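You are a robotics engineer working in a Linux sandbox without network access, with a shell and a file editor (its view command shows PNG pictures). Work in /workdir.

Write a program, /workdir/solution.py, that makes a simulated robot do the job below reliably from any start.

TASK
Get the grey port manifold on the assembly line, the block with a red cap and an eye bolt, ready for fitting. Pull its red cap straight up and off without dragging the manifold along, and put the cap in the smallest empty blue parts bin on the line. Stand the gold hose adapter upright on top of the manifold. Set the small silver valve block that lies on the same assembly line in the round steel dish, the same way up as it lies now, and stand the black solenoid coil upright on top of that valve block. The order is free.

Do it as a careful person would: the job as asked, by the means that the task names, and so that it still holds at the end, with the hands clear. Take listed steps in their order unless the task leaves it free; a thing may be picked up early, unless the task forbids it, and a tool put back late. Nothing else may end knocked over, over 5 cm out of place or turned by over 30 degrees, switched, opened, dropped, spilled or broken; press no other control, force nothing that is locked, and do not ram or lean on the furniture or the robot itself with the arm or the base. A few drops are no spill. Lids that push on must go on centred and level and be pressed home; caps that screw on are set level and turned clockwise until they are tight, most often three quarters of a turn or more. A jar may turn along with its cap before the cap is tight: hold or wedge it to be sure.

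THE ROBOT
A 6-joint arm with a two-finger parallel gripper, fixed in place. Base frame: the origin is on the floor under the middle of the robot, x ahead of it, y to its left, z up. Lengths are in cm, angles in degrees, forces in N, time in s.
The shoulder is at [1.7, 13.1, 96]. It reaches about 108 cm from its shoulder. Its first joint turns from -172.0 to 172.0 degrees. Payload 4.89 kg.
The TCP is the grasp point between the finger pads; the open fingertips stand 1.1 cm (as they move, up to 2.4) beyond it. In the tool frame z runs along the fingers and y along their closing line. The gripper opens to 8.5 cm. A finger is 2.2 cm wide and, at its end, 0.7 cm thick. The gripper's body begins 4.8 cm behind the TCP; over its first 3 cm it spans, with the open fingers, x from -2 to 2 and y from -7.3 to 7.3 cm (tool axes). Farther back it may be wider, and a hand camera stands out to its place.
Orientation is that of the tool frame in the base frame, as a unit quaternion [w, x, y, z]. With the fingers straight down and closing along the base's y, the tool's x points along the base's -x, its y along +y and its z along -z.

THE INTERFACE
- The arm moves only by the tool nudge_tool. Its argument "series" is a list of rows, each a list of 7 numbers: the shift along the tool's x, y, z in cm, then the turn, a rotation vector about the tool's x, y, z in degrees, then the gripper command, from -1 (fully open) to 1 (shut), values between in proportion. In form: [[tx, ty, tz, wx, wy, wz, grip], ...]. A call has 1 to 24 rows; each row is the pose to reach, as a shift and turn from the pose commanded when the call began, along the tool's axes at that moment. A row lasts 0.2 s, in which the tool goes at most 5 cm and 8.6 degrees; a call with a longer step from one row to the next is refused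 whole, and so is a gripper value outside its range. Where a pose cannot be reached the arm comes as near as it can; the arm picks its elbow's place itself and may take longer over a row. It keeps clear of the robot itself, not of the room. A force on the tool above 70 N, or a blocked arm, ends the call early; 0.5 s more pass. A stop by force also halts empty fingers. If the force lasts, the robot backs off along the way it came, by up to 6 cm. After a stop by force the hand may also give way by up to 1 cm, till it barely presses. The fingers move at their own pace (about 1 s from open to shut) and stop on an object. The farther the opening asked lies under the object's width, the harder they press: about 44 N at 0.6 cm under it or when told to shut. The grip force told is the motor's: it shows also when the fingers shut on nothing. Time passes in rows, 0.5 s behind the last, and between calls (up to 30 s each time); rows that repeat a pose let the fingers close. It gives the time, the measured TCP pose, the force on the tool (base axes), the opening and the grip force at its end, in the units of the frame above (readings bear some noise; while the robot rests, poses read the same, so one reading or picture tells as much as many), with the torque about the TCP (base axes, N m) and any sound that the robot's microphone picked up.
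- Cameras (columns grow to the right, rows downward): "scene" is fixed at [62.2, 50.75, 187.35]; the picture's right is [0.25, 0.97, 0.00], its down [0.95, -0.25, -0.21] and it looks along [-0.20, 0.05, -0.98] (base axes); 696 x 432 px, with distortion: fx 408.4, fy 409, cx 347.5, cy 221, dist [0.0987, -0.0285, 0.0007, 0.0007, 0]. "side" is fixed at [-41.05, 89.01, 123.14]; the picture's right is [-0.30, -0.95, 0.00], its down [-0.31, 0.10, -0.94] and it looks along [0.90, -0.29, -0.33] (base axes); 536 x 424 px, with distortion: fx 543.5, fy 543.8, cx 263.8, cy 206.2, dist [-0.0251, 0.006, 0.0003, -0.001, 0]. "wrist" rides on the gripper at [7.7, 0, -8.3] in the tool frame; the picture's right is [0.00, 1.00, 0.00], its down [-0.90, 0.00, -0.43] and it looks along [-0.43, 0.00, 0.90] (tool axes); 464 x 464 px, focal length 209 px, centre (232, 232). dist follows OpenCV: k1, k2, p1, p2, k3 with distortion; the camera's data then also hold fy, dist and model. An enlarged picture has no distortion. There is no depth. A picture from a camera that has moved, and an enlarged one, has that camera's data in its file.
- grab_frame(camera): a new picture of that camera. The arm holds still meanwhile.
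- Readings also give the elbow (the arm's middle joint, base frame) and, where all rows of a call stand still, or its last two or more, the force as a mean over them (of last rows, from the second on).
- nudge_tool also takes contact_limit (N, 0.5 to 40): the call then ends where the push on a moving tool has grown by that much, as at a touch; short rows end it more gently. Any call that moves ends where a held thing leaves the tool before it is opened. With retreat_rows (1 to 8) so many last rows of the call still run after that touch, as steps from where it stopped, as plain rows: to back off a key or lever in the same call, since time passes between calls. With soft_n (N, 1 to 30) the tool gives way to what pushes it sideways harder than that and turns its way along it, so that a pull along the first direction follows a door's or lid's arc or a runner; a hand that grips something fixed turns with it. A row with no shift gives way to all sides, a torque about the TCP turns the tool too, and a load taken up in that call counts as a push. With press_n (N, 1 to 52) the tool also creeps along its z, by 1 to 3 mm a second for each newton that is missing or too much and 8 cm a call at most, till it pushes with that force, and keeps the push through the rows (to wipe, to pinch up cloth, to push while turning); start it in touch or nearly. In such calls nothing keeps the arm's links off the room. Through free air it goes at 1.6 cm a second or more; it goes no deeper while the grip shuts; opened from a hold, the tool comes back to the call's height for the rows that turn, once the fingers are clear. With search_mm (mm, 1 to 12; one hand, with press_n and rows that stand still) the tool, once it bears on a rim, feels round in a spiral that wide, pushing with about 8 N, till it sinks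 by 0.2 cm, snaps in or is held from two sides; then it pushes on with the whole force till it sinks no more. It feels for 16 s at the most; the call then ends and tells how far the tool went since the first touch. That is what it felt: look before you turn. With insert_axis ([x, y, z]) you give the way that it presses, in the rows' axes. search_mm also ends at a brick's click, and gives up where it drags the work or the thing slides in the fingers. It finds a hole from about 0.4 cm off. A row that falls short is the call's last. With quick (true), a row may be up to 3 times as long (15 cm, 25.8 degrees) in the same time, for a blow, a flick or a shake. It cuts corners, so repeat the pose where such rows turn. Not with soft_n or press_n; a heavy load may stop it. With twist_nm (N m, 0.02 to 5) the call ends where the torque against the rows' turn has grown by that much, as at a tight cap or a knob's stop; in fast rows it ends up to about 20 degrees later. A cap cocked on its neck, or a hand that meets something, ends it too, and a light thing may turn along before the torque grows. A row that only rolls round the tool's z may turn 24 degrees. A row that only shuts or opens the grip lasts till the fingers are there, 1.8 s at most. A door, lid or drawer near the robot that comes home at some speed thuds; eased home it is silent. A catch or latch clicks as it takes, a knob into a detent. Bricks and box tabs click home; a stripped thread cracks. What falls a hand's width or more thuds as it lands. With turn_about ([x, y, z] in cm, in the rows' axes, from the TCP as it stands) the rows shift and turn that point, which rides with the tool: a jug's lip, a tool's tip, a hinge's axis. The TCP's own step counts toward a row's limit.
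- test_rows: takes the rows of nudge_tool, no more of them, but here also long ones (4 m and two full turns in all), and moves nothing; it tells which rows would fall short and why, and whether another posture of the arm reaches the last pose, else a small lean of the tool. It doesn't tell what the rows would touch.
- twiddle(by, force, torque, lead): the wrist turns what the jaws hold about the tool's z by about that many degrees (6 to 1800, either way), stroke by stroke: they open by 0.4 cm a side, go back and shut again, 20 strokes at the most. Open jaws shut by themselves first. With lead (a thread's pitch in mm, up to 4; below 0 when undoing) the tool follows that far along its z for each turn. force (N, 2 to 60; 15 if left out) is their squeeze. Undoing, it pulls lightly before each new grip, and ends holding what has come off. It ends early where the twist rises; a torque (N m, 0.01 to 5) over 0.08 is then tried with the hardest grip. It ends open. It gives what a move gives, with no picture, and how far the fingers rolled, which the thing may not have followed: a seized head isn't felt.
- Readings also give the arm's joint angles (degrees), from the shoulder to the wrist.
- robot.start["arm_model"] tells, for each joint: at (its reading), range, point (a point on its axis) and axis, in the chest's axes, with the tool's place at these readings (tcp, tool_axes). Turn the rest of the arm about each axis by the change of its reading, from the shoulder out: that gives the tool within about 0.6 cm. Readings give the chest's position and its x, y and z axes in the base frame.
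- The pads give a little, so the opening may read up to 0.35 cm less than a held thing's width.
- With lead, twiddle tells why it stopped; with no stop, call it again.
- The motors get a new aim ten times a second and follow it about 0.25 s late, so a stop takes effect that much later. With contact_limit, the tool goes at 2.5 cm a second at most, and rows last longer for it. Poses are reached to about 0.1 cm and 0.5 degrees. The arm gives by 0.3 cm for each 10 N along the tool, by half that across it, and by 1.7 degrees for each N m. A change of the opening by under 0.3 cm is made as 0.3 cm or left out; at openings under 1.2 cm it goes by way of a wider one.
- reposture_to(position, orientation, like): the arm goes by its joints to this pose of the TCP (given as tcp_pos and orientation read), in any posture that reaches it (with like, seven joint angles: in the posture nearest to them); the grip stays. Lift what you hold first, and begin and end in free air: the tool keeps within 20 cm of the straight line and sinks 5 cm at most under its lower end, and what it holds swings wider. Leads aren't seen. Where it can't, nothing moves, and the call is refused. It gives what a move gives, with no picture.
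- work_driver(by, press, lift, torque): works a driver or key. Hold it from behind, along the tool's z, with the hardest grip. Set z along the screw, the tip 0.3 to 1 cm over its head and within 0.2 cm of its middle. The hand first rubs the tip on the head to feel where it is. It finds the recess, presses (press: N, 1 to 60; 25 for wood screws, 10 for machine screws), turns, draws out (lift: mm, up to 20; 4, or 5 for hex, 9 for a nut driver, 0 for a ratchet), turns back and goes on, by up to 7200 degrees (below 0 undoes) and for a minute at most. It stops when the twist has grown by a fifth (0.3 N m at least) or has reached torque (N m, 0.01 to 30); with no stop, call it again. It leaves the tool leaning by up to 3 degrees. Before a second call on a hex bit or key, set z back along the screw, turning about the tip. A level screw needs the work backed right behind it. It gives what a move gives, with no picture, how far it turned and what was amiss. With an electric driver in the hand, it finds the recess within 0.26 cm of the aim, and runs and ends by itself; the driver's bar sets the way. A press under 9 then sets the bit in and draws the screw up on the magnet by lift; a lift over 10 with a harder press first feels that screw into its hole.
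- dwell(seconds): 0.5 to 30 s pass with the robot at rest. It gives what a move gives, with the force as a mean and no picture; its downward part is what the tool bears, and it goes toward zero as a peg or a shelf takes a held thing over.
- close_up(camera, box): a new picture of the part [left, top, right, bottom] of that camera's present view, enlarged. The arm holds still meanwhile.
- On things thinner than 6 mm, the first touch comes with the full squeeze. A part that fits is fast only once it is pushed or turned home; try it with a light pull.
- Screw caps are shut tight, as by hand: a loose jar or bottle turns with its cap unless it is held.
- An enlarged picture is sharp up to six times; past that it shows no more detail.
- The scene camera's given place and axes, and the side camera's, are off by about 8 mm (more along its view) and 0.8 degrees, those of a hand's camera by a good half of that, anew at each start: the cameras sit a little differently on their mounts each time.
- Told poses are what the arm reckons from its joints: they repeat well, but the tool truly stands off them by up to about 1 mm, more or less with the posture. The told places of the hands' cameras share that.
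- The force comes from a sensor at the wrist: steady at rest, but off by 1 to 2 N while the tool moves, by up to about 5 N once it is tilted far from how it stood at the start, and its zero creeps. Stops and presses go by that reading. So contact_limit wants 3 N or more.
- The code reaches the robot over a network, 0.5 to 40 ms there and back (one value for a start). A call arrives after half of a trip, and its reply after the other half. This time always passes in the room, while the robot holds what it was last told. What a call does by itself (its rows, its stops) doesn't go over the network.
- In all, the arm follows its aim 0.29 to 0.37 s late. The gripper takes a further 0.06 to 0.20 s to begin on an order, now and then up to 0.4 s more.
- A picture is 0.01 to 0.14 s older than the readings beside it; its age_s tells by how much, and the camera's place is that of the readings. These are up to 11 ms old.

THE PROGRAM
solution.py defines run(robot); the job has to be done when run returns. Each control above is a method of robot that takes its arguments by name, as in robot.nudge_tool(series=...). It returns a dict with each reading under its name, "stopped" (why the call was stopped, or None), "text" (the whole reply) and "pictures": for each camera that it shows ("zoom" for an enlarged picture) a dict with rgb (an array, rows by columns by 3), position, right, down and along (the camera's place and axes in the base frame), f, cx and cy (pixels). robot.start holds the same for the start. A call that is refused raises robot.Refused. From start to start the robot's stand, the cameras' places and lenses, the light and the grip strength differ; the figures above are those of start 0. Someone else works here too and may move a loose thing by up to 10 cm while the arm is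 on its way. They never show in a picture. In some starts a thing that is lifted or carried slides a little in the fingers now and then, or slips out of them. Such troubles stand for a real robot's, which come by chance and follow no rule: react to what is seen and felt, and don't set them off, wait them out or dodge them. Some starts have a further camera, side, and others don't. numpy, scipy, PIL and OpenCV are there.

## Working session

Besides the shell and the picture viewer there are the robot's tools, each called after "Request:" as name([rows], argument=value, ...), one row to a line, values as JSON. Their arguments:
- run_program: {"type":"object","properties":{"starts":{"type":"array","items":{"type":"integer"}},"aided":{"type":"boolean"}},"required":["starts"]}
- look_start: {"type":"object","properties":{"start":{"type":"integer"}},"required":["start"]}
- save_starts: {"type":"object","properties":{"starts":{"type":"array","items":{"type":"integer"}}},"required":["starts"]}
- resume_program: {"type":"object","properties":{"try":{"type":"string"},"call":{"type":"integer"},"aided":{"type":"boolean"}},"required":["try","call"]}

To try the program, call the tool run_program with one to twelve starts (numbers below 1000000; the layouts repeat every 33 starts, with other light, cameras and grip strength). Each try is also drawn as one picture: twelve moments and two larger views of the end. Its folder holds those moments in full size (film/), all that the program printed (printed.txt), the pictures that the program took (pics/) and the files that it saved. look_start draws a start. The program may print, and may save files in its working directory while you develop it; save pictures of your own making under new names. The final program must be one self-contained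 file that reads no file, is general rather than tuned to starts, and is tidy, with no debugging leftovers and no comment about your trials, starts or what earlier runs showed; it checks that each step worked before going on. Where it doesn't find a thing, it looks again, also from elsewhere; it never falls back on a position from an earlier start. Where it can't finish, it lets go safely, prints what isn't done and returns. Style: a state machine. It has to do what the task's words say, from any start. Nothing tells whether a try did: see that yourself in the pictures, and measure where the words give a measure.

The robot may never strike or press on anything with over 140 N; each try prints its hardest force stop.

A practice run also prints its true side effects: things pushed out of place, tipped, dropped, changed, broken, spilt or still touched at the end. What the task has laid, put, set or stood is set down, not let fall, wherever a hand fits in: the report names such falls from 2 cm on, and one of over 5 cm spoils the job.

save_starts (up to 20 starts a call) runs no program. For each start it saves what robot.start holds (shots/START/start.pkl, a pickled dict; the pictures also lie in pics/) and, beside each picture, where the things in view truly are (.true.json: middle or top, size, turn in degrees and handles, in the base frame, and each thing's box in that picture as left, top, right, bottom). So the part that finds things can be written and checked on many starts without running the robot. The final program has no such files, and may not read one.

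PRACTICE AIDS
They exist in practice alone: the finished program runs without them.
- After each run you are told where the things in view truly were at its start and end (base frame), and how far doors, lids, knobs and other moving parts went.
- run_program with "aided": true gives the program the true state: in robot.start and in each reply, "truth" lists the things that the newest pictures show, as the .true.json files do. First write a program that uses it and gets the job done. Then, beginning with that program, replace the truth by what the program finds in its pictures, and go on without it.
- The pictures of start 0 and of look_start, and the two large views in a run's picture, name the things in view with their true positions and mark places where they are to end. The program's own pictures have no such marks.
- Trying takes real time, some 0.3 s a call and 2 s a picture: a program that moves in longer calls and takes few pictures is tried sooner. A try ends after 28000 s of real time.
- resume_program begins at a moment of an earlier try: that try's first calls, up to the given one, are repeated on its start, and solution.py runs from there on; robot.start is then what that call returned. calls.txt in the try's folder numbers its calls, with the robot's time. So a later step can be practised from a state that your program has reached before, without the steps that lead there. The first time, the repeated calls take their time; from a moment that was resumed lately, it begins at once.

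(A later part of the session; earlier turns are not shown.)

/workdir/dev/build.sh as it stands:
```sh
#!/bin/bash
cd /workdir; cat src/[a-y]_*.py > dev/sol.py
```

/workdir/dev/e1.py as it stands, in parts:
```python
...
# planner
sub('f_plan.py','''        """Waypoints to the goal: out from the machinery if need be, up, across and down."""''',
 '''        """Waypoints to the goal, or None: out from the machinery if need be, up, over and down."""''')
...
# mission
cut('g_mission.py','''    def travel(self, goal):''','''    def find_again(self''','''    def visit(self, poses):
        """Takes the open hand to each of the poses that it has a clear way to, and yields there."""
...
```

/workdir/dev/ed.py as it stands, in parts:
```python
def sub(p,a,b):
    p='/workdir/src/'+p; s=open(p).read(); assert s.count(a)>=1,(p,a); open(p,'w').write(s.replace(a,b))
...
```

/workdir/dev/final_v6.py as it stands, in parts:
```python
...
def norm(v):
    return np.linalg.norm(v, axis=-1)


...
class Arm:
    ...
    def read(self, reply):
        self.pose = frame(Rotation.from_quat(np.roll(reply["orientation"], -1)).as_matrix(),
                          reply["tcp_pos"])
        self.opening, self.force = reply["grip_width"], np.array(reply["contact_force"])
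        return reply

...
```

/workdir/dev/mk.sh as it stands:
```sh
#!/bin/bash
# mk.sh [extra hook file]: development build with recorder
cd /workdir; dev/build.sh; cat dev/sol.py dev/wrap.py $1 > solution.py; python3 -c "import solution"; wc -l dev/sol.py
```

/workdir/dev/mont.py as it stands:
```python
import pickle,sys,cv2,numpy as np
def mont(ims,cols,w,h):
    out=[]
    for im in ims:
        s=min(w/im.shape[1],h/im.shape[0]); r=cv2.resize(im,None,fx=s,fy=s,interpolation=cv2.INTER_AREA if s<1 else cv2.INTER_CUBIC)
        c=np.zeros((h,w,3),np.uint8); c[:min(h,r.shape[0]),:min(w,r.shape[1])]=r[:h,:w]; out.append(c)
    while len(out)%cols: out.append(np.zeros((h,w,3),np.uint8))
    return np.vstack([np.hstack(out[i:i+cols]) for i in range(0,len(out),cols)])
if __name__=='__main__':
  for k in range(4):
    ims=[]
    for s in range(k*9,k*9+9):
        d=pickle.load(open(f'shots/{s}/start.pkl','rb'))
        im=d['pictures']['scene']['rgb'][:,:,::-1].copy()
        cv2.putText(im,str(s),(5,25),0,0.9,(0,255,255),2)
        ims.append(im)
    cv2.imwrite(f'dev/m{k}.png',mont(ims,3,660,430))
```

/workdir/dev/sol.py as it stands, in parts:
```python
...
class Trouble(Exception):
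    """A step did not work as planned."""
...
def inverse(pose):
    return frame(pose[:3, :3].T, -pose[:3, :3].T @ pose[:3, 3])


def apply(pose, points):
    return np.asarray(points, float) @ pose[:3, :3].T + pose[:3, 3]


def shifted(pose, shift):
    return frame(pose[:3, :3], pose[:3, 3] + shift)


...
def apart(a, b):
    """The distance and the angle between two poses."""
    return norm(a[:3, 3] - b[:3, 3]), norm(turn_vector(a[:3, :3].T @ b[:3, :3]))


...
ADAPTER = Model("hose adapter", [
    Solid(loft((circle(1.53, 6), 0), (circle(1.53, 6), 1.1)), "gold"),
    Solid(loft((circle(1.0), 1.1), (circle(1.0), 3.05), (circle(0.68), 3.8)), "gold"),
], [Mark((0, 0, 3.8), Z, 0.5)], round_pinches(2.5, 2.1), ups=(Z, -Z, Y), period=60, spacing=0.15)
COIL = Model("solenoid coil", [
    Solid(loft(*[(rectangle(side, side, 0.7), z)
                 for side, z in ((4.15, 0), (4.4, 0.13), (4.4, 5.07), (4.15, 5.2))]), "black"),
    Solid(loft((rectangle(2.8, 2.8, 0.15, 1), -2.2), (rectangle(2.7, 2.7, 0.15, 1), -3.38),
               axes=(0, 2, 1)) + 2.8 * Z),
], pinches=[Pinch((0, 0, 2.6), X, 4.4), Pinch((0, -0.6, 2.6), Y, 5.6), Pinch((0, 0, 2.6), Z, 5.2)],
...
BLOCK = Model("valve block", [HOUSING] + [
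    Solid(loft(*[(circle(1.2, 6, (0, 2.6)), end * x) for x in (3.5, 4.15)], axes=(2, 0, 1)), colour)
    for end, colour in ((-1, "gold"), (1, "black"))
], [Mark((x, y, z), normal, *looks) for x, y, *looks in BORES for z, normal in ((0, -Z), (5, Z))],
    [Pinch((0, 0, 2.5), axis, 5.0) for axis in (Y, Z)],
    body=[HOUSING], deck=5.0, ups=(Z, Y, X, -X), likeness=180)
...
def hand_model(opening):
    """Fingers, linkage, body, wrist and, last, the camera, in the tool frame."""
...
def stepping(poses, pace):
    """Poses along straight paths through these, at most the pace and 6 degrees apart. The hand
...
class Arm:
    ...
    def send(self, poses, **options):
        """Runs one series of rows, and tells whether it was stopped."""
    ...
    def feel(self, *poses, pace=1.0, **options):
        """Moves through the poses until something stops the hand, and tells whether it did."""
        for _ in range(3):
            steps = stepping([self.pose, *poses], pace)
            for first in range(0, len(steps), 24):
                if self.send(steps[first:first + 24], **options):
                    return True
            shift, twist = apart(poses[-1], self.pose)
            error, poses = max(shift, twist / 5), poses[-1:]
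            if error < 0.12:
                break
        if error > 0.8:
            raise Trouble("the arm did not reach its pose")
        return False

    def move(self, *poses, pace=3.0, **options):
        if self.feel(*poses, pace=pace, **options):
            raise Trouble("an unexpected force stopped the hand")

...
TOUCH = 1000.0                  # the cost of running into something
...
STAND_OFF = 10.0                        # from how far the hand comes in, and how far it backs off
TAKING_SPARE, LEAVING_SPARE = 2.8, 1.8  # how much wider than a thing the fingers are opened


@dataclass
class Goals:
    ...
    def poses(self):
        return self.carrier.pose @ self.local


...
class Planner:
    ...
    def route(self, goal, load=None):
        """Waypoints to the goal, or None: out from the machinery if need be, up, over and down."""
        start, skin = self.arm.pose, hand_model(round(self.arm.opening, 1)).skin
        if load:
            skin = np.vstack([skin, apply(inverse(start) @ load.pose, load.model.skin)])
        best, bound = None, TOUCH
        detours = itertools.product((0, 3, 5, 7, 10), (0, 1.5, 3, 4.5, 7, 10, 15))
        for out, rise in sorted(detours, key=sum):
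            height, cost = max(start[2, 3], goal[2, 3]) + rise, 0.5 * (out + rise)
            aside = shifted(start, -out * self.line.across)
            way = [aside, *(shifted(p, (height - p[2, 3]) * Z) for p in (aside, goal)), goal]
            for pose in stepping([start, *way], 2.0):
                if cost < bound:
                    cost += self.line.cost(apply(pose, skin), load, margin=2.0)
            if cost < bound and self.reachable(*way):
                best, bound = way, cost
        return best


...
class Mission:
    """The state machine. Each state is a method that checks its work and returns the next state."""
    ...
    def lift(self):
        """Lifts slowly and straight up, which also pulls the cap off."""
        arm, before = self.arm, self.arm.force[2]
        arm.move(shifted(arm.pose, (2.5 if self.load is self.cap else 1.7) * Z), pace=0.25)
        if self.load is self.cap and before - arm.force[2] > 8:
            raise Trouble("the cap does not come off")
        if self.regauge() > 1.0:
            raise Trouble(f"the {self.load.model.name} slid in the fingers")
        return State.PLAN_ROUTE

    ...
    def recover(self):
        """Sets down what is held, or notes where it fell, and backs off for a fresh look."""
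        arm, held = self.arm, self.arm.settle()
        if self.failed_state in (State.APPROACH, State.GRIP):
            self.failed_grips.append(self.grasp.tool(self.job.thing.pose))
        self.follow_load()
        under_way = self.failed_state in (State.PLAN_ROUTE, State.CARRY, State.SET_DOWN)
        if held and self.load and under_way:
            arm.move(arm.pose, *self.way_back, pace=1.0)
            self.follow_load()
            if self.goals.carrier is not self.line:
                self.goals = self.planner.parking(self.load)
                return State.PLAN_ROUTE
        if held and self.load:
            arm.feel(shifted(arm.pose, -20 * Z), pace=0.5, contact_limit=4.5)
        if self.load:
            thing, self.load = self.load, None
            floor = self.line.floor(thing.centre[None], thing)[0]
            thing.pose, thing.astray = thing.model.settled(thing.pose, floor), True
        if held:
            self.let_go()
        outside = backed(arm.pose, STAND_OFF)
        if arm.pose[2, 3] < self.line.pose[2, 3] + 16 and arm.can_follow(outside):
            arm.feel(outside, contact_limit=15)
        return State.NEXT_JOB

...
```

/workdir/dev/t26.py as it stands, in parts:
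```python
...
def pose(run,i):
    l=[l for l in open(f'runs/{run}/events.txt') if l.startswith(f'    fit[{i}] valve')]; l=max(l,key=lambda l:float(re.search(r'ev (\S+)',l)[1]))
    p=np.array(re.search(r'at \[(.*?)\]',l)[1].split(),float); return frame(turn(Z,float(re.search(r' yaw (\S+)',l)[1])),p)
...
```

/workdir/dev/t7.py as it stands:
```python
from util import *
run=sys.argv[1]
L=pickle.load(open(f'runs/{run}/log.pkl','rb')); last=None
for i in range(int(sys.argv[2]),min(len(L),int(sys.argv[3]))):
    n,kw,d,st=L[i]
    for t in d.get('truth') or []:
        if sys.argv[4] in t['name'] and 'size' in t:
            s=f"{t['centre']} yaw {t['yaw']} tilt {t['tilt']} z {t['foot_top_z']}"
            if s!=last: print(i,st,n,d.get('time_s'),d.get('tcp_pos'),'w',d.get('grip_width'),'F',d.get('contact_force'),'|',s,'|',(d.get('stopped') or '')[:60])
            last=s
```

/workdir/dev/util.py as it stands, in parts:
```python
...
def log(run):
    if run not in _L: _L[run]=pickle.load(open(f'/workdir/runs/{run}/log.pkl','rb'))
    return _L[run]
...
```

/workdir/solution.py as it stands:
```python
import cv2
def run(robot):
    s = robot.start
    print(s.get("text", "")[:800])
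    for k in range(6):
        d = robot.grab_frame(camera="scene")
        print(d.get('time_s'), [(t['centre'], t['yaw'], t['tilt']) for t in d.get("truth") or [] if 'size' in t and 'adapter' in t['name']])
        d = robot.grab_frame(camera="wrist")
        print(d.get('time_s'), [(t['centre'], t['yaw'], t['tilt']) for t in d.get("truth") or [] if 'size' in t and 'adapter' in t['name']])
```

```bash
cd /workdir; export PYTHONPATH=/workdir/dev:$PYTHONPATH; cp dev/final_v6.py solution.py; cat > dev/t30.py <<'E'
from util import *
import glob,os
TN={'red cap':'port cap','hose adapter':'hose adapter','solenoid coil':'new solenoid coil','valve block':'valve block'}
for f in sorted(glob.glob('runs/*/events.txt')):
    d=os.path.dirname(f); src=open(d+'/solution.py').read(); hooked='Mission.carry = ' in src or '_forced' in src
    ev=open(f).read().split('\n'); cur=None
    for k,l in enumerate(ev):
        m=re.match(r'\[(\d+)\] t=\S+ cpu=\d+ (\w+) (red cap|hose adapter|solenoid coil|valve block)',l)
        if m: cur=m
        if l.startswith('  !!') and 'slipped' in l and cur and cur[3] in('hose adapter','red cap'):
            L=pickle.load(open(d+'/log.pkl','rb')); i=int(cur[1])
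            while i<len(L) and L[i][0]!='dwell': i+=1
            if i>=len(L): continue
            tcp=np.array(L[i][2]['tcp_pos']); end=None
            for j in range(i,min(len(L),i+40)):
                for t in L[j][2].get('truth') or []:
                    if t['name']==TN[cur[3]] and 'size' in t and j>i+2: end=end or t
            print(d[5:],'HOOK' if hooked else 'nat ',cur[3],cur[2],'tcp',tcp,'->',end and (end['centre'],end['tilt'],round(float(np.linalg.norm(np.array(end['centre'])[:2]-tcp[:2])),1)))
E
python3 dev/t30.py; ls -d runs/*/events.txt | wc -l; grep -h "  line" runs/029*/events.txt
```

```text
020_start0 HOOK red cap lift tcp [17.36 75.18 83.43] -> ([17.5, 75.3, 79.1], 0, 0.2)
020_start0 HOOK red cap lift tcp [16.94 74.93 83.44] -> ([17.5, 75.3, 79.1], 0, 0.7)
020_start3 HOOK hose adapter carry tcp [39.52 46.53 90.42] -> ([32.9, 49.2, 79.3], 96, 7.1)
024_start44 nat  hose adapter carry tcp [61.28 14.3  91.08] -> ([60.8, 13.1, 79.9], 0, 1.3)
91
  line [51.17 19.8  77.4 ] facing 0.2 depth 32 bays 87
  line [26.03 53.54 77.05] facing 45.2 depth 32 bays 73
  line [51.17 10.06 77.78] facing 0.2 depth 32 bays 76
```

```bash
cd /workdir; export PYTHONPATH=/workdir/dev:$PYTHONPATH; python3 - <<'E'
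from ed import *
f='f_plan.py'
sub(f,'''TAKING_SPARE, LEAVING_SPARE = 2.8, 1.8  # how much wider than a thing the fingers are opened
''','''TAKING_SPARE, LEAVING_SPARE = 2.8, 1.8  # how much wider than a thing the fingers are opened
BRINK = 13.0                            # a thing that falls this near the front edge may roll off
''')
sub(f,'''        """Waypoints to the goal, or None: out from the machinery if need be, up, over and down."""
        start, skin = self.arm.pose, hand_model(round(self.arm.opening, 1)).skin
        if load:
            skin = np.vstack([skin, apply(inverse(start) @ load.pose, load.model.skin)])
        best, bound = None, TOUCH
        detours = itertools.product((0, 3, 5, 7, 10), (0, 1.5, 3, 4.5, 7, 10, 15))
''','''        """Waypoints to the goal, or None: out from the machinery if need be, up, over and down.
        A load that is bound inward rather leaves the front edge before it goes up."""
        start, skin = self.arm.pose, hand_model(round(self.arm.opening, 1)).skin
        best, bound, outs = None, TOUCH, {0, 3, 5, 7, 10}
        if load:
            skin = np.vstack([skin, apply(inverse(start) @ load.pose, load.model.skin)])
            here, there = apply(inverse(self.line.pose), [start[:3, 3], goal[:3, 3]])[:, 0]
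            outs.add(min(0, here - min(there, BRINK)))
        detours = itertools.product(outs, (0, 1.5, 3, 4.5, 7, 10, 15))
''')
sub('g_mission.py','''        arm.move(shifted(arm.pose, (2.5 if self.load is self.cap else 1.7) * Z), pace=0.25)
''','''        bulky = self.load.model.radius > 3      # if so, it has little headroom by the machinery
        arm.move(shifted(arm.pose, (1.7 if bulky else 2.5) * Z), pace=0.25)
''')
E
dev/mk.sh; awk 'length>100' dev/sol.py; python3 -c "
import sol as S
print([(m.name,round(m.radius,2)) for m in (S.CAP,S.ADAPTER,S.COIL,S.BLOCK)])"
```

```text
1592 dev/sol.py
[('red cap', np.float64(1.98)), ('hose adapter', np.float64(2.44)), ('solenoid coil', np.float64(3.91)), ('valve block', np.float64(4.83))]
```

Request:
run_program(starts=[53,54,55], aided=true)

```text
start 53: the program ran to its end; ended at 289 s after 322 calls; force stops 0; side effects: none; picture: runs/032_start53/film.png
truly, at the start (base frame, cm): port manifold middle [62.0, 20.0, 80.8], turned 0.0 degrees; port cap middle [65.0, 20.0, 84.7], turned 0.0 degrees; parts bin middle [76.5, 40.5, 81.0], turned 0.0 degrees; hose adapter middle [56.0, 5.0, 79.9], turned 0.0 degrees; valve block middle [79.3, -21.4, 80.5], turned 20.0 degrees; steel parts dish middle [56.0, -23.0, 80.1], turned 0.0 degrees; new solenoid coil middle [58.0, -6.6, 80.6], turned 0.0 degrees; ring spanner middle [71.8, -17.5, 78.5], turned 70.0 degrees
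truly, at the end (base frame, cm): port manifold middle [62.0, 20.0, 80.8], turned 0.0 degrees; port cap middle [75.2, 40.6, 79.4], turned -30.0 degrees; parts bin middle [76.5, 40.5, 81.0], turned 0.0 degrees; hose adapter middle [64.3, 20.1, 85.5], turned -1.0 degrees; valve block middle [55.6, -23.1, 81.9], turned 14.0 degrees; steel parts dish middle [56.0, -23.0, 80.1], turned 0.0 degrees; new solenoid coil middle [55.6, -23.6, 87.0], turned 14.0 degrees; ring spanner middle [71.8, -17.5, 78.5], turned 70.0 degrees; ball bearing middle [77.3, -3.4, 78.9], turned 0.0 degrees
truly, parts that move: assembly line stop button slides from 0 (shut) to 10 (open) mm: 0 at the start, 0 to 0 on the way, 0 at the end
All done.

start 54: the program ran to its end; ended at 302 s after 323 calls; force stops 0; side effects: none; picture: runs/032_start54/film.png
truly, at the start (base frame, cm): port manifold middle [62.0, 10.0, 80.8], turned 0.0 degrees; port cap middle [65.0, 10.0, 84.7], turned 0.0 degrees; parts bin middle [76.5, 30.5, 81.0], turned 0.0 degrees; hose adapter middle [56.0, -5.0, 79.9], turned 0.0 degrees; valve block middle [79.3, -31.4, 80.5], turned 20.0 degrees; steel parts dish middle [56.0, -33.0, 80.1], turned 0.0 degrees; new solenoid coil middle [58.0, -16.6, 80.6], turned 0.0 degrees
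truly, at the end (base frame, cm): port manifold middle [62.0, 10.0, 80.8], turned 0.0 degrees; port cap middle [75.3, 30.5, 79.4], turned 28.0 degrees; parts bin middle [76.5, 30.5, 81.0], turned 0.0 degrees; hose adapter middle [64.4, 10.1, 85.5], turned -1.0 degrees; valve block middle [55.6, -33.0, 81.9], turned 15.0 degrees; steel parts dish middle [56.0, -33.0, 80.1], turned 0.0 degrees; new solenoid coil middle [55.7, -33.7, 87.0], turned 16.0 degrees; ring spanner middle [71.8, -27.5, 78.5], turned 70.0 degrees; ball bearing middle [77.3, -13.4, 78.9], turned 0.0 degrees
truly, parts that move: assembly line stop button slides from 0 (shut) to 10 (open) mm: 0 at the start, 0 to 0 on the way, 0 at the end
All done.

start 55: the program ran to its end; ended at 336 s after 350 calls; force stops 0; side effects: none; picture: runs/032_start55/film.png
truly, at the start (base frame, cm): port manifold middle [62.0, 20.0, 80.8], turned 0.0 degrees; port cap middle [65.0, 20.0, 84.7], turned 0.0 degrees; parts bin middle [76.5, 40.5, 81.0], turned 0.0 degrees; hose adapter middle [56.0, 5.0, 79.9], turned 0.0 degrees; valve block middle [79.3, -21.4, 80.5], turned 20.0 degrees; steel parts dish middle [56.0, -23.0, 80.1], turned 0.0 degrees; new solenoid coil middle [58.0, -6.6, 80.6], turned 0.0 degrees; lifting eye bolt middle [58.7, 20.0, 85.6], turned 0.0 degrees
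truly, at the end (base frame, cm): port manifold middle [62.0, 20.0, 80.8], turned 0.0 degrees; port cap middle [75.4, 40.5, 79.4], turned 30.0 degrees; parts bin middle [76.5, 40.5, 81.0], turned 0.0 degrees; hose adapter middle [64.4, 20.1, 85.5], turned -1.0 degrees; valve block middle [55.8, -23.0, 81.9], turned 15.0 degrees; steel parts dish middle [56.0, -23.0, 80.1], turned 0.0 degrees; new solenoid coil middle [55.9, -23.6, 87.0], turned 15.0 degrees; ring spanner middle [71.8, -17.5, 78.5], turned 70.0 degrees; ball bearing middle [77.3, -3.4, 78.9], turned 0.0 degrees
truly, parts that move: assembly line stop button slides from 0 (shut) to 10 (open) mm: 0 at the start, 0 to 0 on the way, 0 at the end
Setback in DRAW_OUT: it slipped out of the fingers.
All done.
```

```bash
cd /workdir; export PYTHONPATH=/workdir/dev:$PYTHONPATH; for s in 53 54 55; do grep -E "^\[.* (draw_out|carry|recover) |!!" runs/032_start$s/events.txt | sed -E 's/ t=.* cpu=[0-9]+//; s/ ang.*//' | tr '\n' ';'; echo; done; python3 dev/t30.py | tail -2
```

```text
[158] draw_out red cap tcp [64.93 19.95 88.95];[158] carry red cap tcp [64.93 19.95 88.95];[198] draw_out hose adapter tcp [56.    4.98 84.24];[199] carry hose adapter tcp [64.43  5.02 89.36];[244] draw_out valve block tcp [ 79.34 -21.33  83.97];[245] carry valve block tcp [ 72.36 -21.43  88.68];[284] draw_out solenoid coil tcp [58.11 -6.53 82.51];[285] carry solenoid coil tcp [58.11 -6.51 89.2 ];
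[159] draw_out red cap tcp [64.84 10.03 88.88];[159] carry red cap tcp [64.84 10.03 88.88];[199] draw_out hose adapter tcp [55.99 -4.9  84.23];[200] carry hose adapter tcp [64.34 -4.89 89.35];[244] draw_out valve block tcp [ 79.32 -31.31  84.03];[245] carry valve block tcp [ 74.34 -31.32  88.65];[287] draw_out solenoid coil tcp [ 58.09 -16.5   82.47];[288] carry solenoid coil tcp [ 58.14 -16.49  89.28];
[150] draw_out red cap tcp [64.74 20.09 88.83];[150] carry red cap tcp [64.74 20.09 88.83];[190] draw_out hose adapter tcp [55.91  5.12 84.21];[191] carry hose adapter tcp [64.42  5.08 89.25];[235] draw_out valve block tcp [ 79.34 -21.24  83.92];[236] carry valve block tcp [ 74.35 -21.28  88.66];[278] draw_out solenoid coil tcp [58.04 -6.45 82.51];  !! Trouble('it slipped out of the fingers');[279] recover solenoid coil tcp [58.09 -6.44 88.02];[313] draw_out solenoid coil tcp [58.44 -5.86 82.51];[314] carry solenoid coil tcp [58.45 -5.87 89.23];
020_start3 HOOK hose adapter carry tcp [39.52 46.53 90.42] -> ([32.9, 49.2, 79.3], 96, 7.1)
024_start44 nat  hose adapter carry tcp [61.28 14.3  91.08] -> ([60.8, 13.1, 79.9], 0, 1.3)
```

```bash
cd /workdir; cat > dev/hook_drop2.py <<'E'

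# development hook: the adapter is let fall at the top of its rise, twice
_draw = Mission.draw_out
def draw_out(self):
    result = _draw(self)
    if self.load.model is ADAPTER and CUR.get('n', 0) < 2 and self.load.pose[2, 2] > 0.9:
        CUR['n'] = CUR.get('n', 0) + 1
        arm = self.arm
        arm.asked = 2.6; arm.send([arm.pose]); arm.asked = 0; arm.send([arm.pose])
        raise Trouble("it slipped out of the fingers (hook)")
    return result
Mission.draw_out = draw_out
E
dev/mk.sh dev/hook_drop2.py
```

```text
1592 dev/sol.py
```

Request:
run_program(starts=[56,57,58,59,60,61], aided=true)

```text
start 56: the program ran to its end; ended at 691 s after 605 calls; force stops 0; side effects: none; picture: runs/033_start56/film.png
truly, at the start (base frame, cm): port manifold middle [62.0, 10.0, 80.8], turned 0.0 degrees; port cap middle [65.0, 10.0, 84.7], turned 0.0 degrees; parts bin middle [76.5, 30.5, 81.0], turned 0.0 degrees; hose adapter middle [56.0, -5.0, 79.9], turned 0.0 degrees; valve block middle [79.3, -31.4, 80.5], turned 20.0 degrees; steel parts dish middle [56.0, -33.0, 80.1], turned 0.0 degrees; new solenoid coil middle [58.0, -16.6, 80.6], turned 0.0 degrees; lifting eye bolt middle [58.7, 10.0, 85.6], turned 0.0 degrees; assembly line stop button middle [36.5, -4.0, 76.5], slid to 0.0 (shut 0.0, open 1.0); ball bearing middle [77.3, -13.4, 78.9], turned 0.0 degrees
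truly, at the end (base frame, cm): port manifold middle [62.0, 10.0, 80.8], turned 0.0 degrees; port cap middle [76.4, 30.4, 79.4], turned -30.0 degrees; parts bin middle [76.5, 30.5, 81.0], turned 0.0 degrees; hose adapter middle [64.5, 9.9, 85.5], turned -60.0 degrees; valve block middle [55.9, -33.1, 81.9], turned 15.0 degrees; steel parts dish middle [56.0, -33.0, 80.1], turned 0.0 degrees; new solenoid coil middle [55.8, -33.8, 87.0], turned 14.0 degrees; ring spanner middle [71.8, -27.5, 78.5], turned 70.0 degrees
truly, parts that move: assembly line stop button slides from 0 (shut) to 10 (open) mm: 0 at the start, 0 to 0 on the way, 0 at the end
Setback in DRAW_OUT: it slipped out of the fingers.
Setback in DRAW_OUT: it slipped out of the fingers.
Setback in CARRY: it slipped out of the fingers.
Setback in CARRY: an unexpected force stopped the hand.
Setback in PLAN_ROUTE: there is no way to set the solenoid coil down.
Setback in CARRY: an unexpected force stopped the hand.
Setback in PLAN_ROUTE: there is no way to set the solenoid coil down.
Setback in CARRY: an unexpected force stopped the hand.
Setback in PLAN_ROUTE: there is no way to set the solenoid coil down.
Setback in CARRY: an unexpected force stopped the hand.
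Setback in PLAN_ROUTE: there is no way to set the solenoid coil down.
All done.

start 57: the program ran to its end; ended at 504 s after 483 calls; force stops 0; side effects: none; picture: runs/033_start57/film.png
truly, at the start (base frame, cm): port manifold middle [62.0, 20.0, 80.8], turned 0.0 degrees; port cap middle [65.0, 20.0, 84.7], turned 0.0 degrees; parts bin middle [76.5, 40.5, 81.0], turned 0.0 degrees; hose adapter middle [56.0, 5.0, 79.9], turned 0.0 degrees; valve block middle [79.3, -21.4, 80.5], turned 20.0 degrees; steel parts dish middle [56.0, -23.0, 80.1], turned 0.0 degrees; new solenoid coil middle [58.0, -6.6, 80.6], turned 0.0 degrees; lifting eye bolt middle [58.7, 20.0, 85.6], turned 0.0 degrees; assembly line stop button middle [36.5, 6.0, 76.5], slid to 0.0 (shut 0.0, open 1.0)
truly, at the end (base frame, cm): port manifold middle [62.0, 20.0, 80.8], turned 0.0 degrees; port cap middle [75.4, 40.4, 79.4], turned -30.0 degrees; parts bin middle [76.5, 40.5, 81.0], turned 0.0 degrees; hose adapter middle [64.4, 20.1, 85.5], turned 0.0 degrees; valve block middle [55.8, -23.0, 81.9], turned 15.0 degrees; steel parts dish middle [56.0, -23.0, 80.1], turned 0.0 degrees; new solenoid coil middle [56.0, -23.6, 87.0], turned 15.0 degrees; ring spanner middle [71.8, -17.5, 78.5], turned 70.0 degrees
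truly, parts that move: assembly line stop button slides from 0 (shut) to 10 (open) mm: 0 at the start, 0 to 0 on the way, 0 at the end
Setback in APPROACH: the hose adapter is no longer where it was.
Setback in DRAW_OUT: it slipped out of the fingers.
Setback in DRAW_OUT: it slipped out of the fingers.
All done.

start 58: the program ran to its end; ended at 376 s after 375 calls; force stops 0; side effects: none; picture: runs/033_start58/film.png
truly, at the start (base frame, cm): port manifold middle [62.0, 10.0, 80.8], turned 0.0 degrees; port cap middle [65.0, 10.0, 84.7], turned 0.0 degrees; parts bin middle [76.5, 30.5, 81.0], turned 0.0 degrees; hose adapter middle [56.0, -5.0, 79.9], turned 0.0 degrees; valve block middle [79.3, -31.4, 80.5], turned 20.0 degrees; steel parts dish middle [56.0, -33.0, 80.1], turned 0.0 degrees; new solenoid coil middle [58.0, -16.6, 80.6], turned 0.0 degrees; lifting eye bolt middle [58.7, 10.0, 85.6], turned 0.0 degrees; assembly line stop button middle [36.5, -4.0, 76.5], slid to 0.0 (shut 0.0, open 1.0)
truly, at the end (base frame, cm): port manifold middle [62.0, 10.0, 80.8], turned 0.0 degrees; port cap middle [76.5, 30.5, 79.4], turned 27.0 degrees; parts bin middle [76.5, 30.5, 81.0], turned 0.0 degrees; hose adapter middle [64.4, 10.1, 85.5], turned 0.0 degrees; valve block middle [55.9, -33.0, 81.9], turned 15.0 degrees; steel parts dish middle [56.0, -33.0, 80.1], turned 0.0 degrees; new solenoid coil middle [55.9, -33.6, 87.0], turned 15.0 degrees; ring spanner middle [71.8, -27.5, 78.5], turned 70.0 degrees
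truly, parts that move: assembly line stop button slides from 0 (shut) to 10 (open) mm: 0 at the start, 0 to 0 on the way, 0 at the end
Setback in DRAW_OUT: it slipped out of the fingers.
Setback in DRAW_OUT: it slipped out of the fingers.
All done.

start 59: the program ran to its end; ended at 374 s after 394 calls; force stops 0; side effects: none; picture: runs/033_start59/film.png
truly, at the start (base frame, cm): port manifold middle [62.0, 20.0, 80.8], turned 0.0 degrees; port cap middle [65.0, 20.0, 84.7], turned 0.0 degrees; parts bin middle [76.5, 40.5, 81.0], turned 0.0 degrees; hose adapter middle [56.0, 5.0, 79.9], turned 0.0 degrees; valve block middle [79.3, -21.4, 80.5], turned 20.0 degrees; steel parts dish middle [56.0, -23.0, 80.1], turned 0.0 degrees; new solenoid coil middle [58.0, -6.6, 80.6], turned 0.0 degrees; ring spanner middle [71.8, -17.5, 78.5], turned 70.0 degrees; ball bearing middle [77.3, -3.4, 78.9], turned 0.0 degrees; lifting eye bolt middle [58.7, 20.0, 85.6], turned 0.0 degrees; pump body middle [91.8, -20.0, 90.7], turned -90.0 degrees; pump body middle [91.0, 12.1, 90.7], turned -93.0 degrees; assembly line stop button middle [36.5, 6.0, 76.5], slid to 0.0 (shut 0.0, open 1.0)
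truly, at the end (base frame, cm): port manifold middle [62.0, 20.0, 80.8], turned 0.0 degrees; port cap middle [76.5, 40.4, 79.4], turned 15.0 degrees; parts bin middle [76.5, 40.5, 81.0], turned 0.0 degrees; hose adapter middle [64.3, 20.1, 85.5], turned 46.0 degrees; valve block middle [55.9, -23.1, 81.9], turned 15.0 degrees; steel parts dish middle [56.0, -23.0, 80.1], turned 0.0 degrees; new solenoid coil middle [55.9, -23.7, 87.0], turned 15.0 degrees; ring spanner middle [71.8, -17.5, 78.5], turned 70.0 degrees
truly, parts that move: assembly line stop button slides from 0 (shut) to 10 (open) mm: 0 at the start, 0 to 0 on the way, 0 at the end
Setback in DRAW_OUT: it slipped out of the fingers.
Setback in DRAW_OUT: it slipped out of the fingers.
All done.

start 60: the program ran to its end; ended at 420 s after 419 calls; force stops 0; side effects: none; picture: runs/033_start60/film.png
truly, at the start (base frame, cm): port manifold middle [62.0, 10.0, 80.8], turned 0.0 degrees; port cap middle [65.0, 10.0, 84.7], turned 0.0 degrees; parts bin middle [76.5, 30.5, 81.0], turned 0.0 degrees; hose adapter middle [56.0, -5.0, 79.9], turned 0.0 degrees; valve block middle [79.3, -31.4, 80.5], turned 20.0 degrees; steel parts dish middle [56.0, -33.0, 80.1], turned 0.0 degrees; new solenoid coil middle [58.0, -16.6, 80.6], turned 0.0 degrees; ring spanner middle [71.8, -27.5, 78.5], turned 70.0 degrees; assembly line stop button middle [36.5, -4.0, 76.5], slid to 0.0 (shut 0.0, open 1.0); ball bearing middle [77.3, -13.4, 78.9], turned 0.0 degrees
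truly, at the end (base frame, cm): port manifold middle [62.0, 10.0, 80.8], turned 0.0 degrees; port cap middle [76.4, 30.5, 79.4], turned -30.0 degrees; parts bin middle [76.5, 30.5, 81.0], turned 0.0 degrees; hose adapter middle [64.5, 9.8, 85.5], turned 16.0 degrees; valve block middle [55.6, -33.0, 81.9], turned 15.0 degrees; steel parts dish middle [56.0, -33.0, 80.1], turned 0.0 degrees; new solenoid coil middle [55.8, -33.5, 87.0], turned 15.0 degrees; ring spanner middle [71.8, -27.5, 78.5], turned 70.0 degrees; ball bearing middle [77.3, -13.4, 78.9], turned 0.0 degrees
truly, parts that move: assembly line stop button slides from 0 (shut) to 10 (open) mm: 0 at the start, 0 to 0 on the way, 0 at the end
Setback in DRAW_OUT: it slipped out of the fingers.
All done.

start 61: the program ran to its end; ended at 338 s after 356 calls; force stops 0; side effects: none; picture: runs/033_start61/film.png
truly, at the start (base frame, cm): port manifold middle [62.0, 20.0, 80.8], turned 0.0 degrees; port cap middle [65.0, 20.0, 84.7], turned 0.0 degrees; parts bin middle [76.5, 40.5, 81.0], turned 0.0 degrees; hose adapter middle [56.0, 5.0, 79.9], turned 0.0 degrees; valve block middle [79.3, -21.4, 80.5], turned 20.0 degrees; steel parts dish middle [56.0, -23.0, 80.1], turned 0.0 degrees; new solenoid coil middle [58.0, -6.6, 80.6], turned 0.0 degrees; ring spanner middle [71.8, -17.5, 78.5], turned 70.0 degrees
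truly, at the end (base frame, cm): port manifold middle [62.0, 20.0, 80.8], turned 0.0 degrees; port cap middle [75.3, 40.5, 79.4], turned 30.0 degrees; parts bin middle [76.5, 40.5, 81.0], turned 0.0 degrees; hose adapter middle [64.4, 20.2, 85.5], turned -43.0 degrees; valve block middle [55.8, -23.1, 81.9], turned 15.0 degrees; steel parts dish middle [56.0, -23.0, 80.1], turned 0.0 degrees; new solenoid coil middle [55.9, -23.8, 87.0], turned 16.0 degrees; ring spanner middle [71.8, -17.5, 78.5], turned 70.0 degrees
truly, parts that move: assembly line stop button slides from 0 (shut) to 10 (open) mm: 0 at the start, 0 to 0 on the way, 0 at the end
Setback in DRAW_OUT: it slipped out of the fingers.
All done.
```

```bash
cd /workdir; export PYTHONPATH=/workdir/dev:$PYTHONPATH; grep -E "^\[.*solenoid|!!|stop:|rate\[" runs/033_start56/events.txt | awk '/solenoid/{f=1} f' | grep -v -E "next_job|approach|^\[.* grip " | sed -E 's/ t=.* cpu=[0-9]+//; s/solenoid coil//; s/the force on the tool changed.*command//; s/ +/ /g' | cut -c1-135 | sed -n 1,50p; python3 dev/t7.py 033_start56 365 480 'coil' | cut -c1-150 | awk 'NR%2==1' | head -14
```

```text
[322] locate tcp [ 52.86 -33.09 97.36] ang [ 0. 10. -0.] w 8.52 F [ 1.4 1. -0.1]
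[342] lift tcp [ 58.11 -16.66 80.97] ang [-0. 5. 0.] w 5.59 F [ 1.3 -0.2 -0.5]
 rate[344] regauge s 0.81 sh 0.76 err [ 0.15 -0.06 -0.05] dyaw 0 ttilt 0
[344] plan_route tcp [ 58.12 -16.76 82.64] ang [0. 5. 0.] w 5.59 F [ 0.7 0.2 -4.1]
[346] draw_out tcp [ 58.12 -16.76 82.64] ang [0. 5. 0.] w 5.59 F [ 0.7 0.2 -4.1]
[347] carry tcp [ 58.09 -16.81 89.49] ang [-0. 5. 0.] w 5.59 F [ 0.5 0.5 -3.5]
 rate[348] regauge s 1.00 sh 0.75 err [ 0.24 -0.11 -0.09] dyaw 0 ttilt 0
 rate[350] check_carrier valve block s 0.92 sh 0.61 err [ 0.11 -0.14 0.01] dyaw -0 ttilt 0
 [351] stop: stopped in row 3: the held thing left the tool; the commanded pose is tcp [57.52, -21.64, 89.51] F [0.7, -0.2, -0.1]
 !! Trouble('it slipped out of the fingers')
[351] recover tcp [ 57.52 -21.64 89.51] ang [4. 5. 0.] w 1.44 F [ 0.7 -0.2 -0.1]
[354] locate tcp [ 56.63 -21.73 99.48] ang [4. 5. 0.] w 0.0 F [ 1.1 0.9 -0.5]
[381] lift tcp [ 64.76 -21.86 80.74] ang [-62. -25. -0.] w 5.59 F [-1.3 -2.9 1.9]
 rate[383] regauge s 0.91 sh 0.63 err [ 0.19 -0.18 0.04] dyaw -11 ttilt 90
[383] plan_route tcp [ 64.77 -21.83 82.41] ang [-62. -25. -0.] w 5.59 F [-1.3 -2.8 -4.4]
[386] draw_out tcp [ 64.77 -21.83 82.41] ang [-62. -25. -0.] w 5.59 F [-1.3 -2.8 -4.4]
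[387] carry tcp [ 64.75 -21.88 90.63] ang [-62. -25. -0.] w 5.59 F [-1.1 -2.7 -4.4]
 rate[388] regauge s 0.90 sh 0.65 err [ 0.17 -0.13 0.06] dyaw -8 ttilt 90
 rate[390] check_carrier valve block s 0.98 sh 0.29 err [ 0.09 -0.1 0.01] dyaw -0 ttilt 0
 [391] stop: stopped in row 20: the force on the tool changed by as much as was ask tcp [55.76, -33.9, 90.67] F [4.3, 3.9, -0.8]
 !! Trouble('an unexpected force stopped the hand')
[391] recover tcp [ 55.76 -33.9 90.67] ang [14. 65. 0.] w 5.59 F [ 4.3 3.9 -0.8]
[393] plan_route tcp [ 64.73 -21.8 90.65] ang [-62. -25. -0.] w 5.59 F [-1.7 -3. -4.3]
 !! Trouble('there is no way to set the down')
[393] recover tcp [ 64.73 -21.8 90.65] ang [-62. -25. -0.] w 5.59 F [-1.7 -3. -4.3]
 [395] stop: stopped in row 22: the force on the tool changed by as much as was ask tcp [64.77, -21.77, 80.76] F [-1.2, -3.2, -3.8]
[398] locate tcp [ 66.78 -25.52 89.81] ang [-62. -25. -0.] w 7.44 F [-1.5 -2.4 -1.1]
[429] lift tcp [ 64.71 -21.83 80.66] ang [-62. -25. 0.] w 5.59 F [-1.9 -3.9 -1. ]
 rate[431] regauge s 0.93 sh 0.68 err [ 0.15 -0.12 -0.04] dyaw -160 ttilt 90
[431] plan_route tcp [ 64.73 -21.77 82.33] ang [-62. -25. 0.] w 5.59 F [-1.5 -3.3 -3.8]
[434] draw_out tcp [ 64.73 -21.77 82.33] ang [-62. -25. 0.] w 5.59 F [-1.5 -3.3 -3.8]
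[435] carry tcp [ 64.68 -21.79 90.73] ang [-62. -25. 0.] w 5.59 F [-1.6 -3.4 -4.7]
 rate[436] regauge s 0.94 sh 0.64 err [ 0.1 -0.14 -0.04] dyaw -162 ttilt 90
 rate[438] check_carrier valve block s 0.89 sh 0.30 err [ 0.13 -0.14 0.01] dyaw -0 ttilt 0
 [439] stop: stopped in row 20: the force on the tool changed by as much as was ask tcp [55.69, -33.84, 90.73] F [4.7, 3.7, -0.4]
 !! Trouble('an unexpected force stopped the hand')
[439] recover tcp [ 55.69 -33.84 90.73] ang [15. 65. 0.] w 5.59 F [ 4.7 3.7 -0.4]
[441] plan_route tcp [ 64.75 -21.74 90.66] ang [-61. -25. 0.] w 5.59 F [-1.8 -3.6 -4.6]
 !! Trouble('there is no way to set the down')
[441] recover tcp [ 64.75 -21.74 90.66] ang [-61. -25. 0.] w 5.59 F [-1.8 -3.6 -4.6]
 [443] stop: stopped in row 20: the force on the tool changed by as much as was ask tcp [64.75, -21.76, 81.62] F [-1.3, -3.3, -3.6]
[446] locate tcp [ 66.7 -25.5 90.69] ang [-61. -25. 0.] w 7.44 F [-1.5 -2.8 -1.2]
[474] lift tcp [ 64.38 -21.31 80.65] ang [-61. -25. -0.] w 5.59 F [-1.7 -2.6 -0.6]
 rate[476] regauge s 0.88 sh 0.63 err [ 0.14 -0.12 0.01] dyaw -91 ttilt 90
[476] plan_route tcp [ 64.42 -21.27 82.38] ang [-61. -25. -0.] w 5.59 F [-1.7 -2.8 -4. ]
[479] draw_out tcp [ 64.42 -21.27 82.38] ang [-61. -25. -0.] w 5.59 F [-1.7 -2.8 -4. ]
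[480] carry tcp [ 64.39 -21.23 90.67] ang [-61. -25. -0.] w 5.59 F [-1.5 -2.7 -4.4]
 rate[481] regauge s 0.53 sh 0.62 err [ 0.11 -0.08 0.3 ] dyaw 23 ttilt 93
 rate[483] check_carrier valve block s 0.88 sh 0.24 err [ 0.12 -0.12 0.01] dyaw -0 ttilt 0
 [484] stop: stopped in row 20: the force on the tool changed by as much as was ask tcp [55.99, -33.53, 91.25] F [4.4, 3.5, -0.2]
365 locate test_rows None None w None F None | [64.6, -21.6, 80.2] yaw 29.0 tilt 90 z [78.0, 82.4] | 
382 lift nudge_tool 379.4 [64.77, -21.83, 82.41] w 5.59 F [-1.3, -2.8, -4.4] | [64.5, -21.5, 81.9] yaw -150.0 tilt 90 z [79.7, 84.1] | 
384 plan_route test_rows None None w None F None | [64.5, -21.6, 81.9] yaw -154.0 tilt 90 z [79.7, 84.1] | 
386 plan_route test_rows None None w None F None | [64.5, -21.6, 81.9] yaw -152.0 tilt 90 z [79.6, 84.1] | 
388 carry close_up None None w None F None | [64.5, -21.6, 90.1] yaw -154.0 tilt 90 z [87.9, 92.3] | 
391 carry nudge_tool 391.7 [55.76, -33.9, 90.67] w 5.59 F [4.3, 3.9, -0.8] | [56.2, -33.7, 90.3] yaw 15.0 tilt 0 z [87.7, 93.0] | stopped in row 20: t
394 recover dwell 401.6 [64.75, -21.78, 90.67] w 5.59 F [-1.9, -3.5, -4.4] | [64.6, -21.5, 90.1] yaw -134.0 tilt 90 z [87.9, 92.3] | 
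396 recover nudge_tool 407.7 [64.77, -21.77, 80.76] w 7.44 F [-1.2, -3.2, -1.0] | [64.5, -21.5, 80.2] yaw 30.0 tilt 90 z [78.0, 82.4] | 
430 lift nudge_tool 449.7 [64.73, -21.77, 82.33] w 5.59 F [-1.5, -3.3, -3.8] | [64.5, -21.5, 81.9] yaw -129.0 tilt 90 z [79.7, 84.1] | 
432 plan_route test_rows None None w None F None | [64.5, -21.5, 81.9] yaw -143.0 tilt 90 z [79.7, 84.1] | 
434 plan_route test_rows None None w None F None | [64.5, -21.5, 81.9] yaw -141.0 tilt 90 z [79.7, 84.1] | 
436 carry close_up None None w None F None | [64.5, -21.5, 90.3] yaw -128.0 tilt 90 z [88.1, 92.5] | 
438 carry close_up None None w None F None | [64.6, -21.6, 90.2] yaw -149.0 tilt 90 z [88.0, 92.4] | 
441 recover nudge_tool 469.2 [64.75, -21.74, 90.66] w 5.59 F [-1.8, -3.6, -4.6] | [64.2, -20.9, 89.5] yaw -61.0 tilt 83 z [87.0, 92.0] | 
```

```bash
cd /workdir; export PYTHONPATH=/workdir/dev:$PYTHONPATH; python3 - <<'E'
from ed import *
sub('d_arm.py','''        """Moves through the poses until something stops the hand, and tells whether it did."""
        for _ in range(3):
            steps = stepping([self.pose, *poses], pace)
            for first in range(0, len(steps), 24):
                if self.send(steps[first:first + 24], **options):
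''','''        """Moves through the poses until something stops the hand, and tells whether it did.
        The force reading drifts as the hand turns, so a guarded turn goes in short calls."""
        rows = 6 if "contact_limit" in options and apart(self.pose, poses[-1])[1] > 35 else 24
        for _ in range(3):
            steps = stepping([self.pose, *poses], pace)
            for first in range(0, len(steps), rows):
                if self.send(steps[first:first + rows], **options):
''')
sub('g_mission.py','''            arm.feel(shifted(arm.pose, -20 * Z), pace=0.5, contact_limit=4.5)
''','''            arm.feel(shifted(arm.pose, -20 * Z), pace=0.5, contact_limit=4.5)
            self.failed_grips += [arm.pose] if under_way else []
''')
E
cat > dev/hook_drop3.py <<'E'

# development hook: the coil is let fall over the rim of the dish, the block as it sets out
_carry = Mission.carry
def carry(self):
    model, arm = self.load.model, self.arm
    if model in (COIL, BLOCK) and model.name not in CUR:
        CUR[model.name] = 1
        share = np.random.default_rng(int(abs(arm.pose[0, 3]) * 1000)).uniform(0.24, 0.36)
        arm.move(shifted(arm.pose, (self.way[2][:3, 3] - arm.pose[:3, 3]) * share), pace=2.0)
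        arm.asked = self.grasp.width + 0.5; arm.send([arm.pose]); arm.asked = 0; arm.send([arm.pose])
        raise Trouble("it slipped out of the fingers (hook)")
    return _carry(self)
Mission.carry = carry
E
dev/mk.sh dev/hook_drop3.py; awk 'length>100' dev/sol.py; cp -r src src_v7
```

```text
1595 dev/sol.py
```

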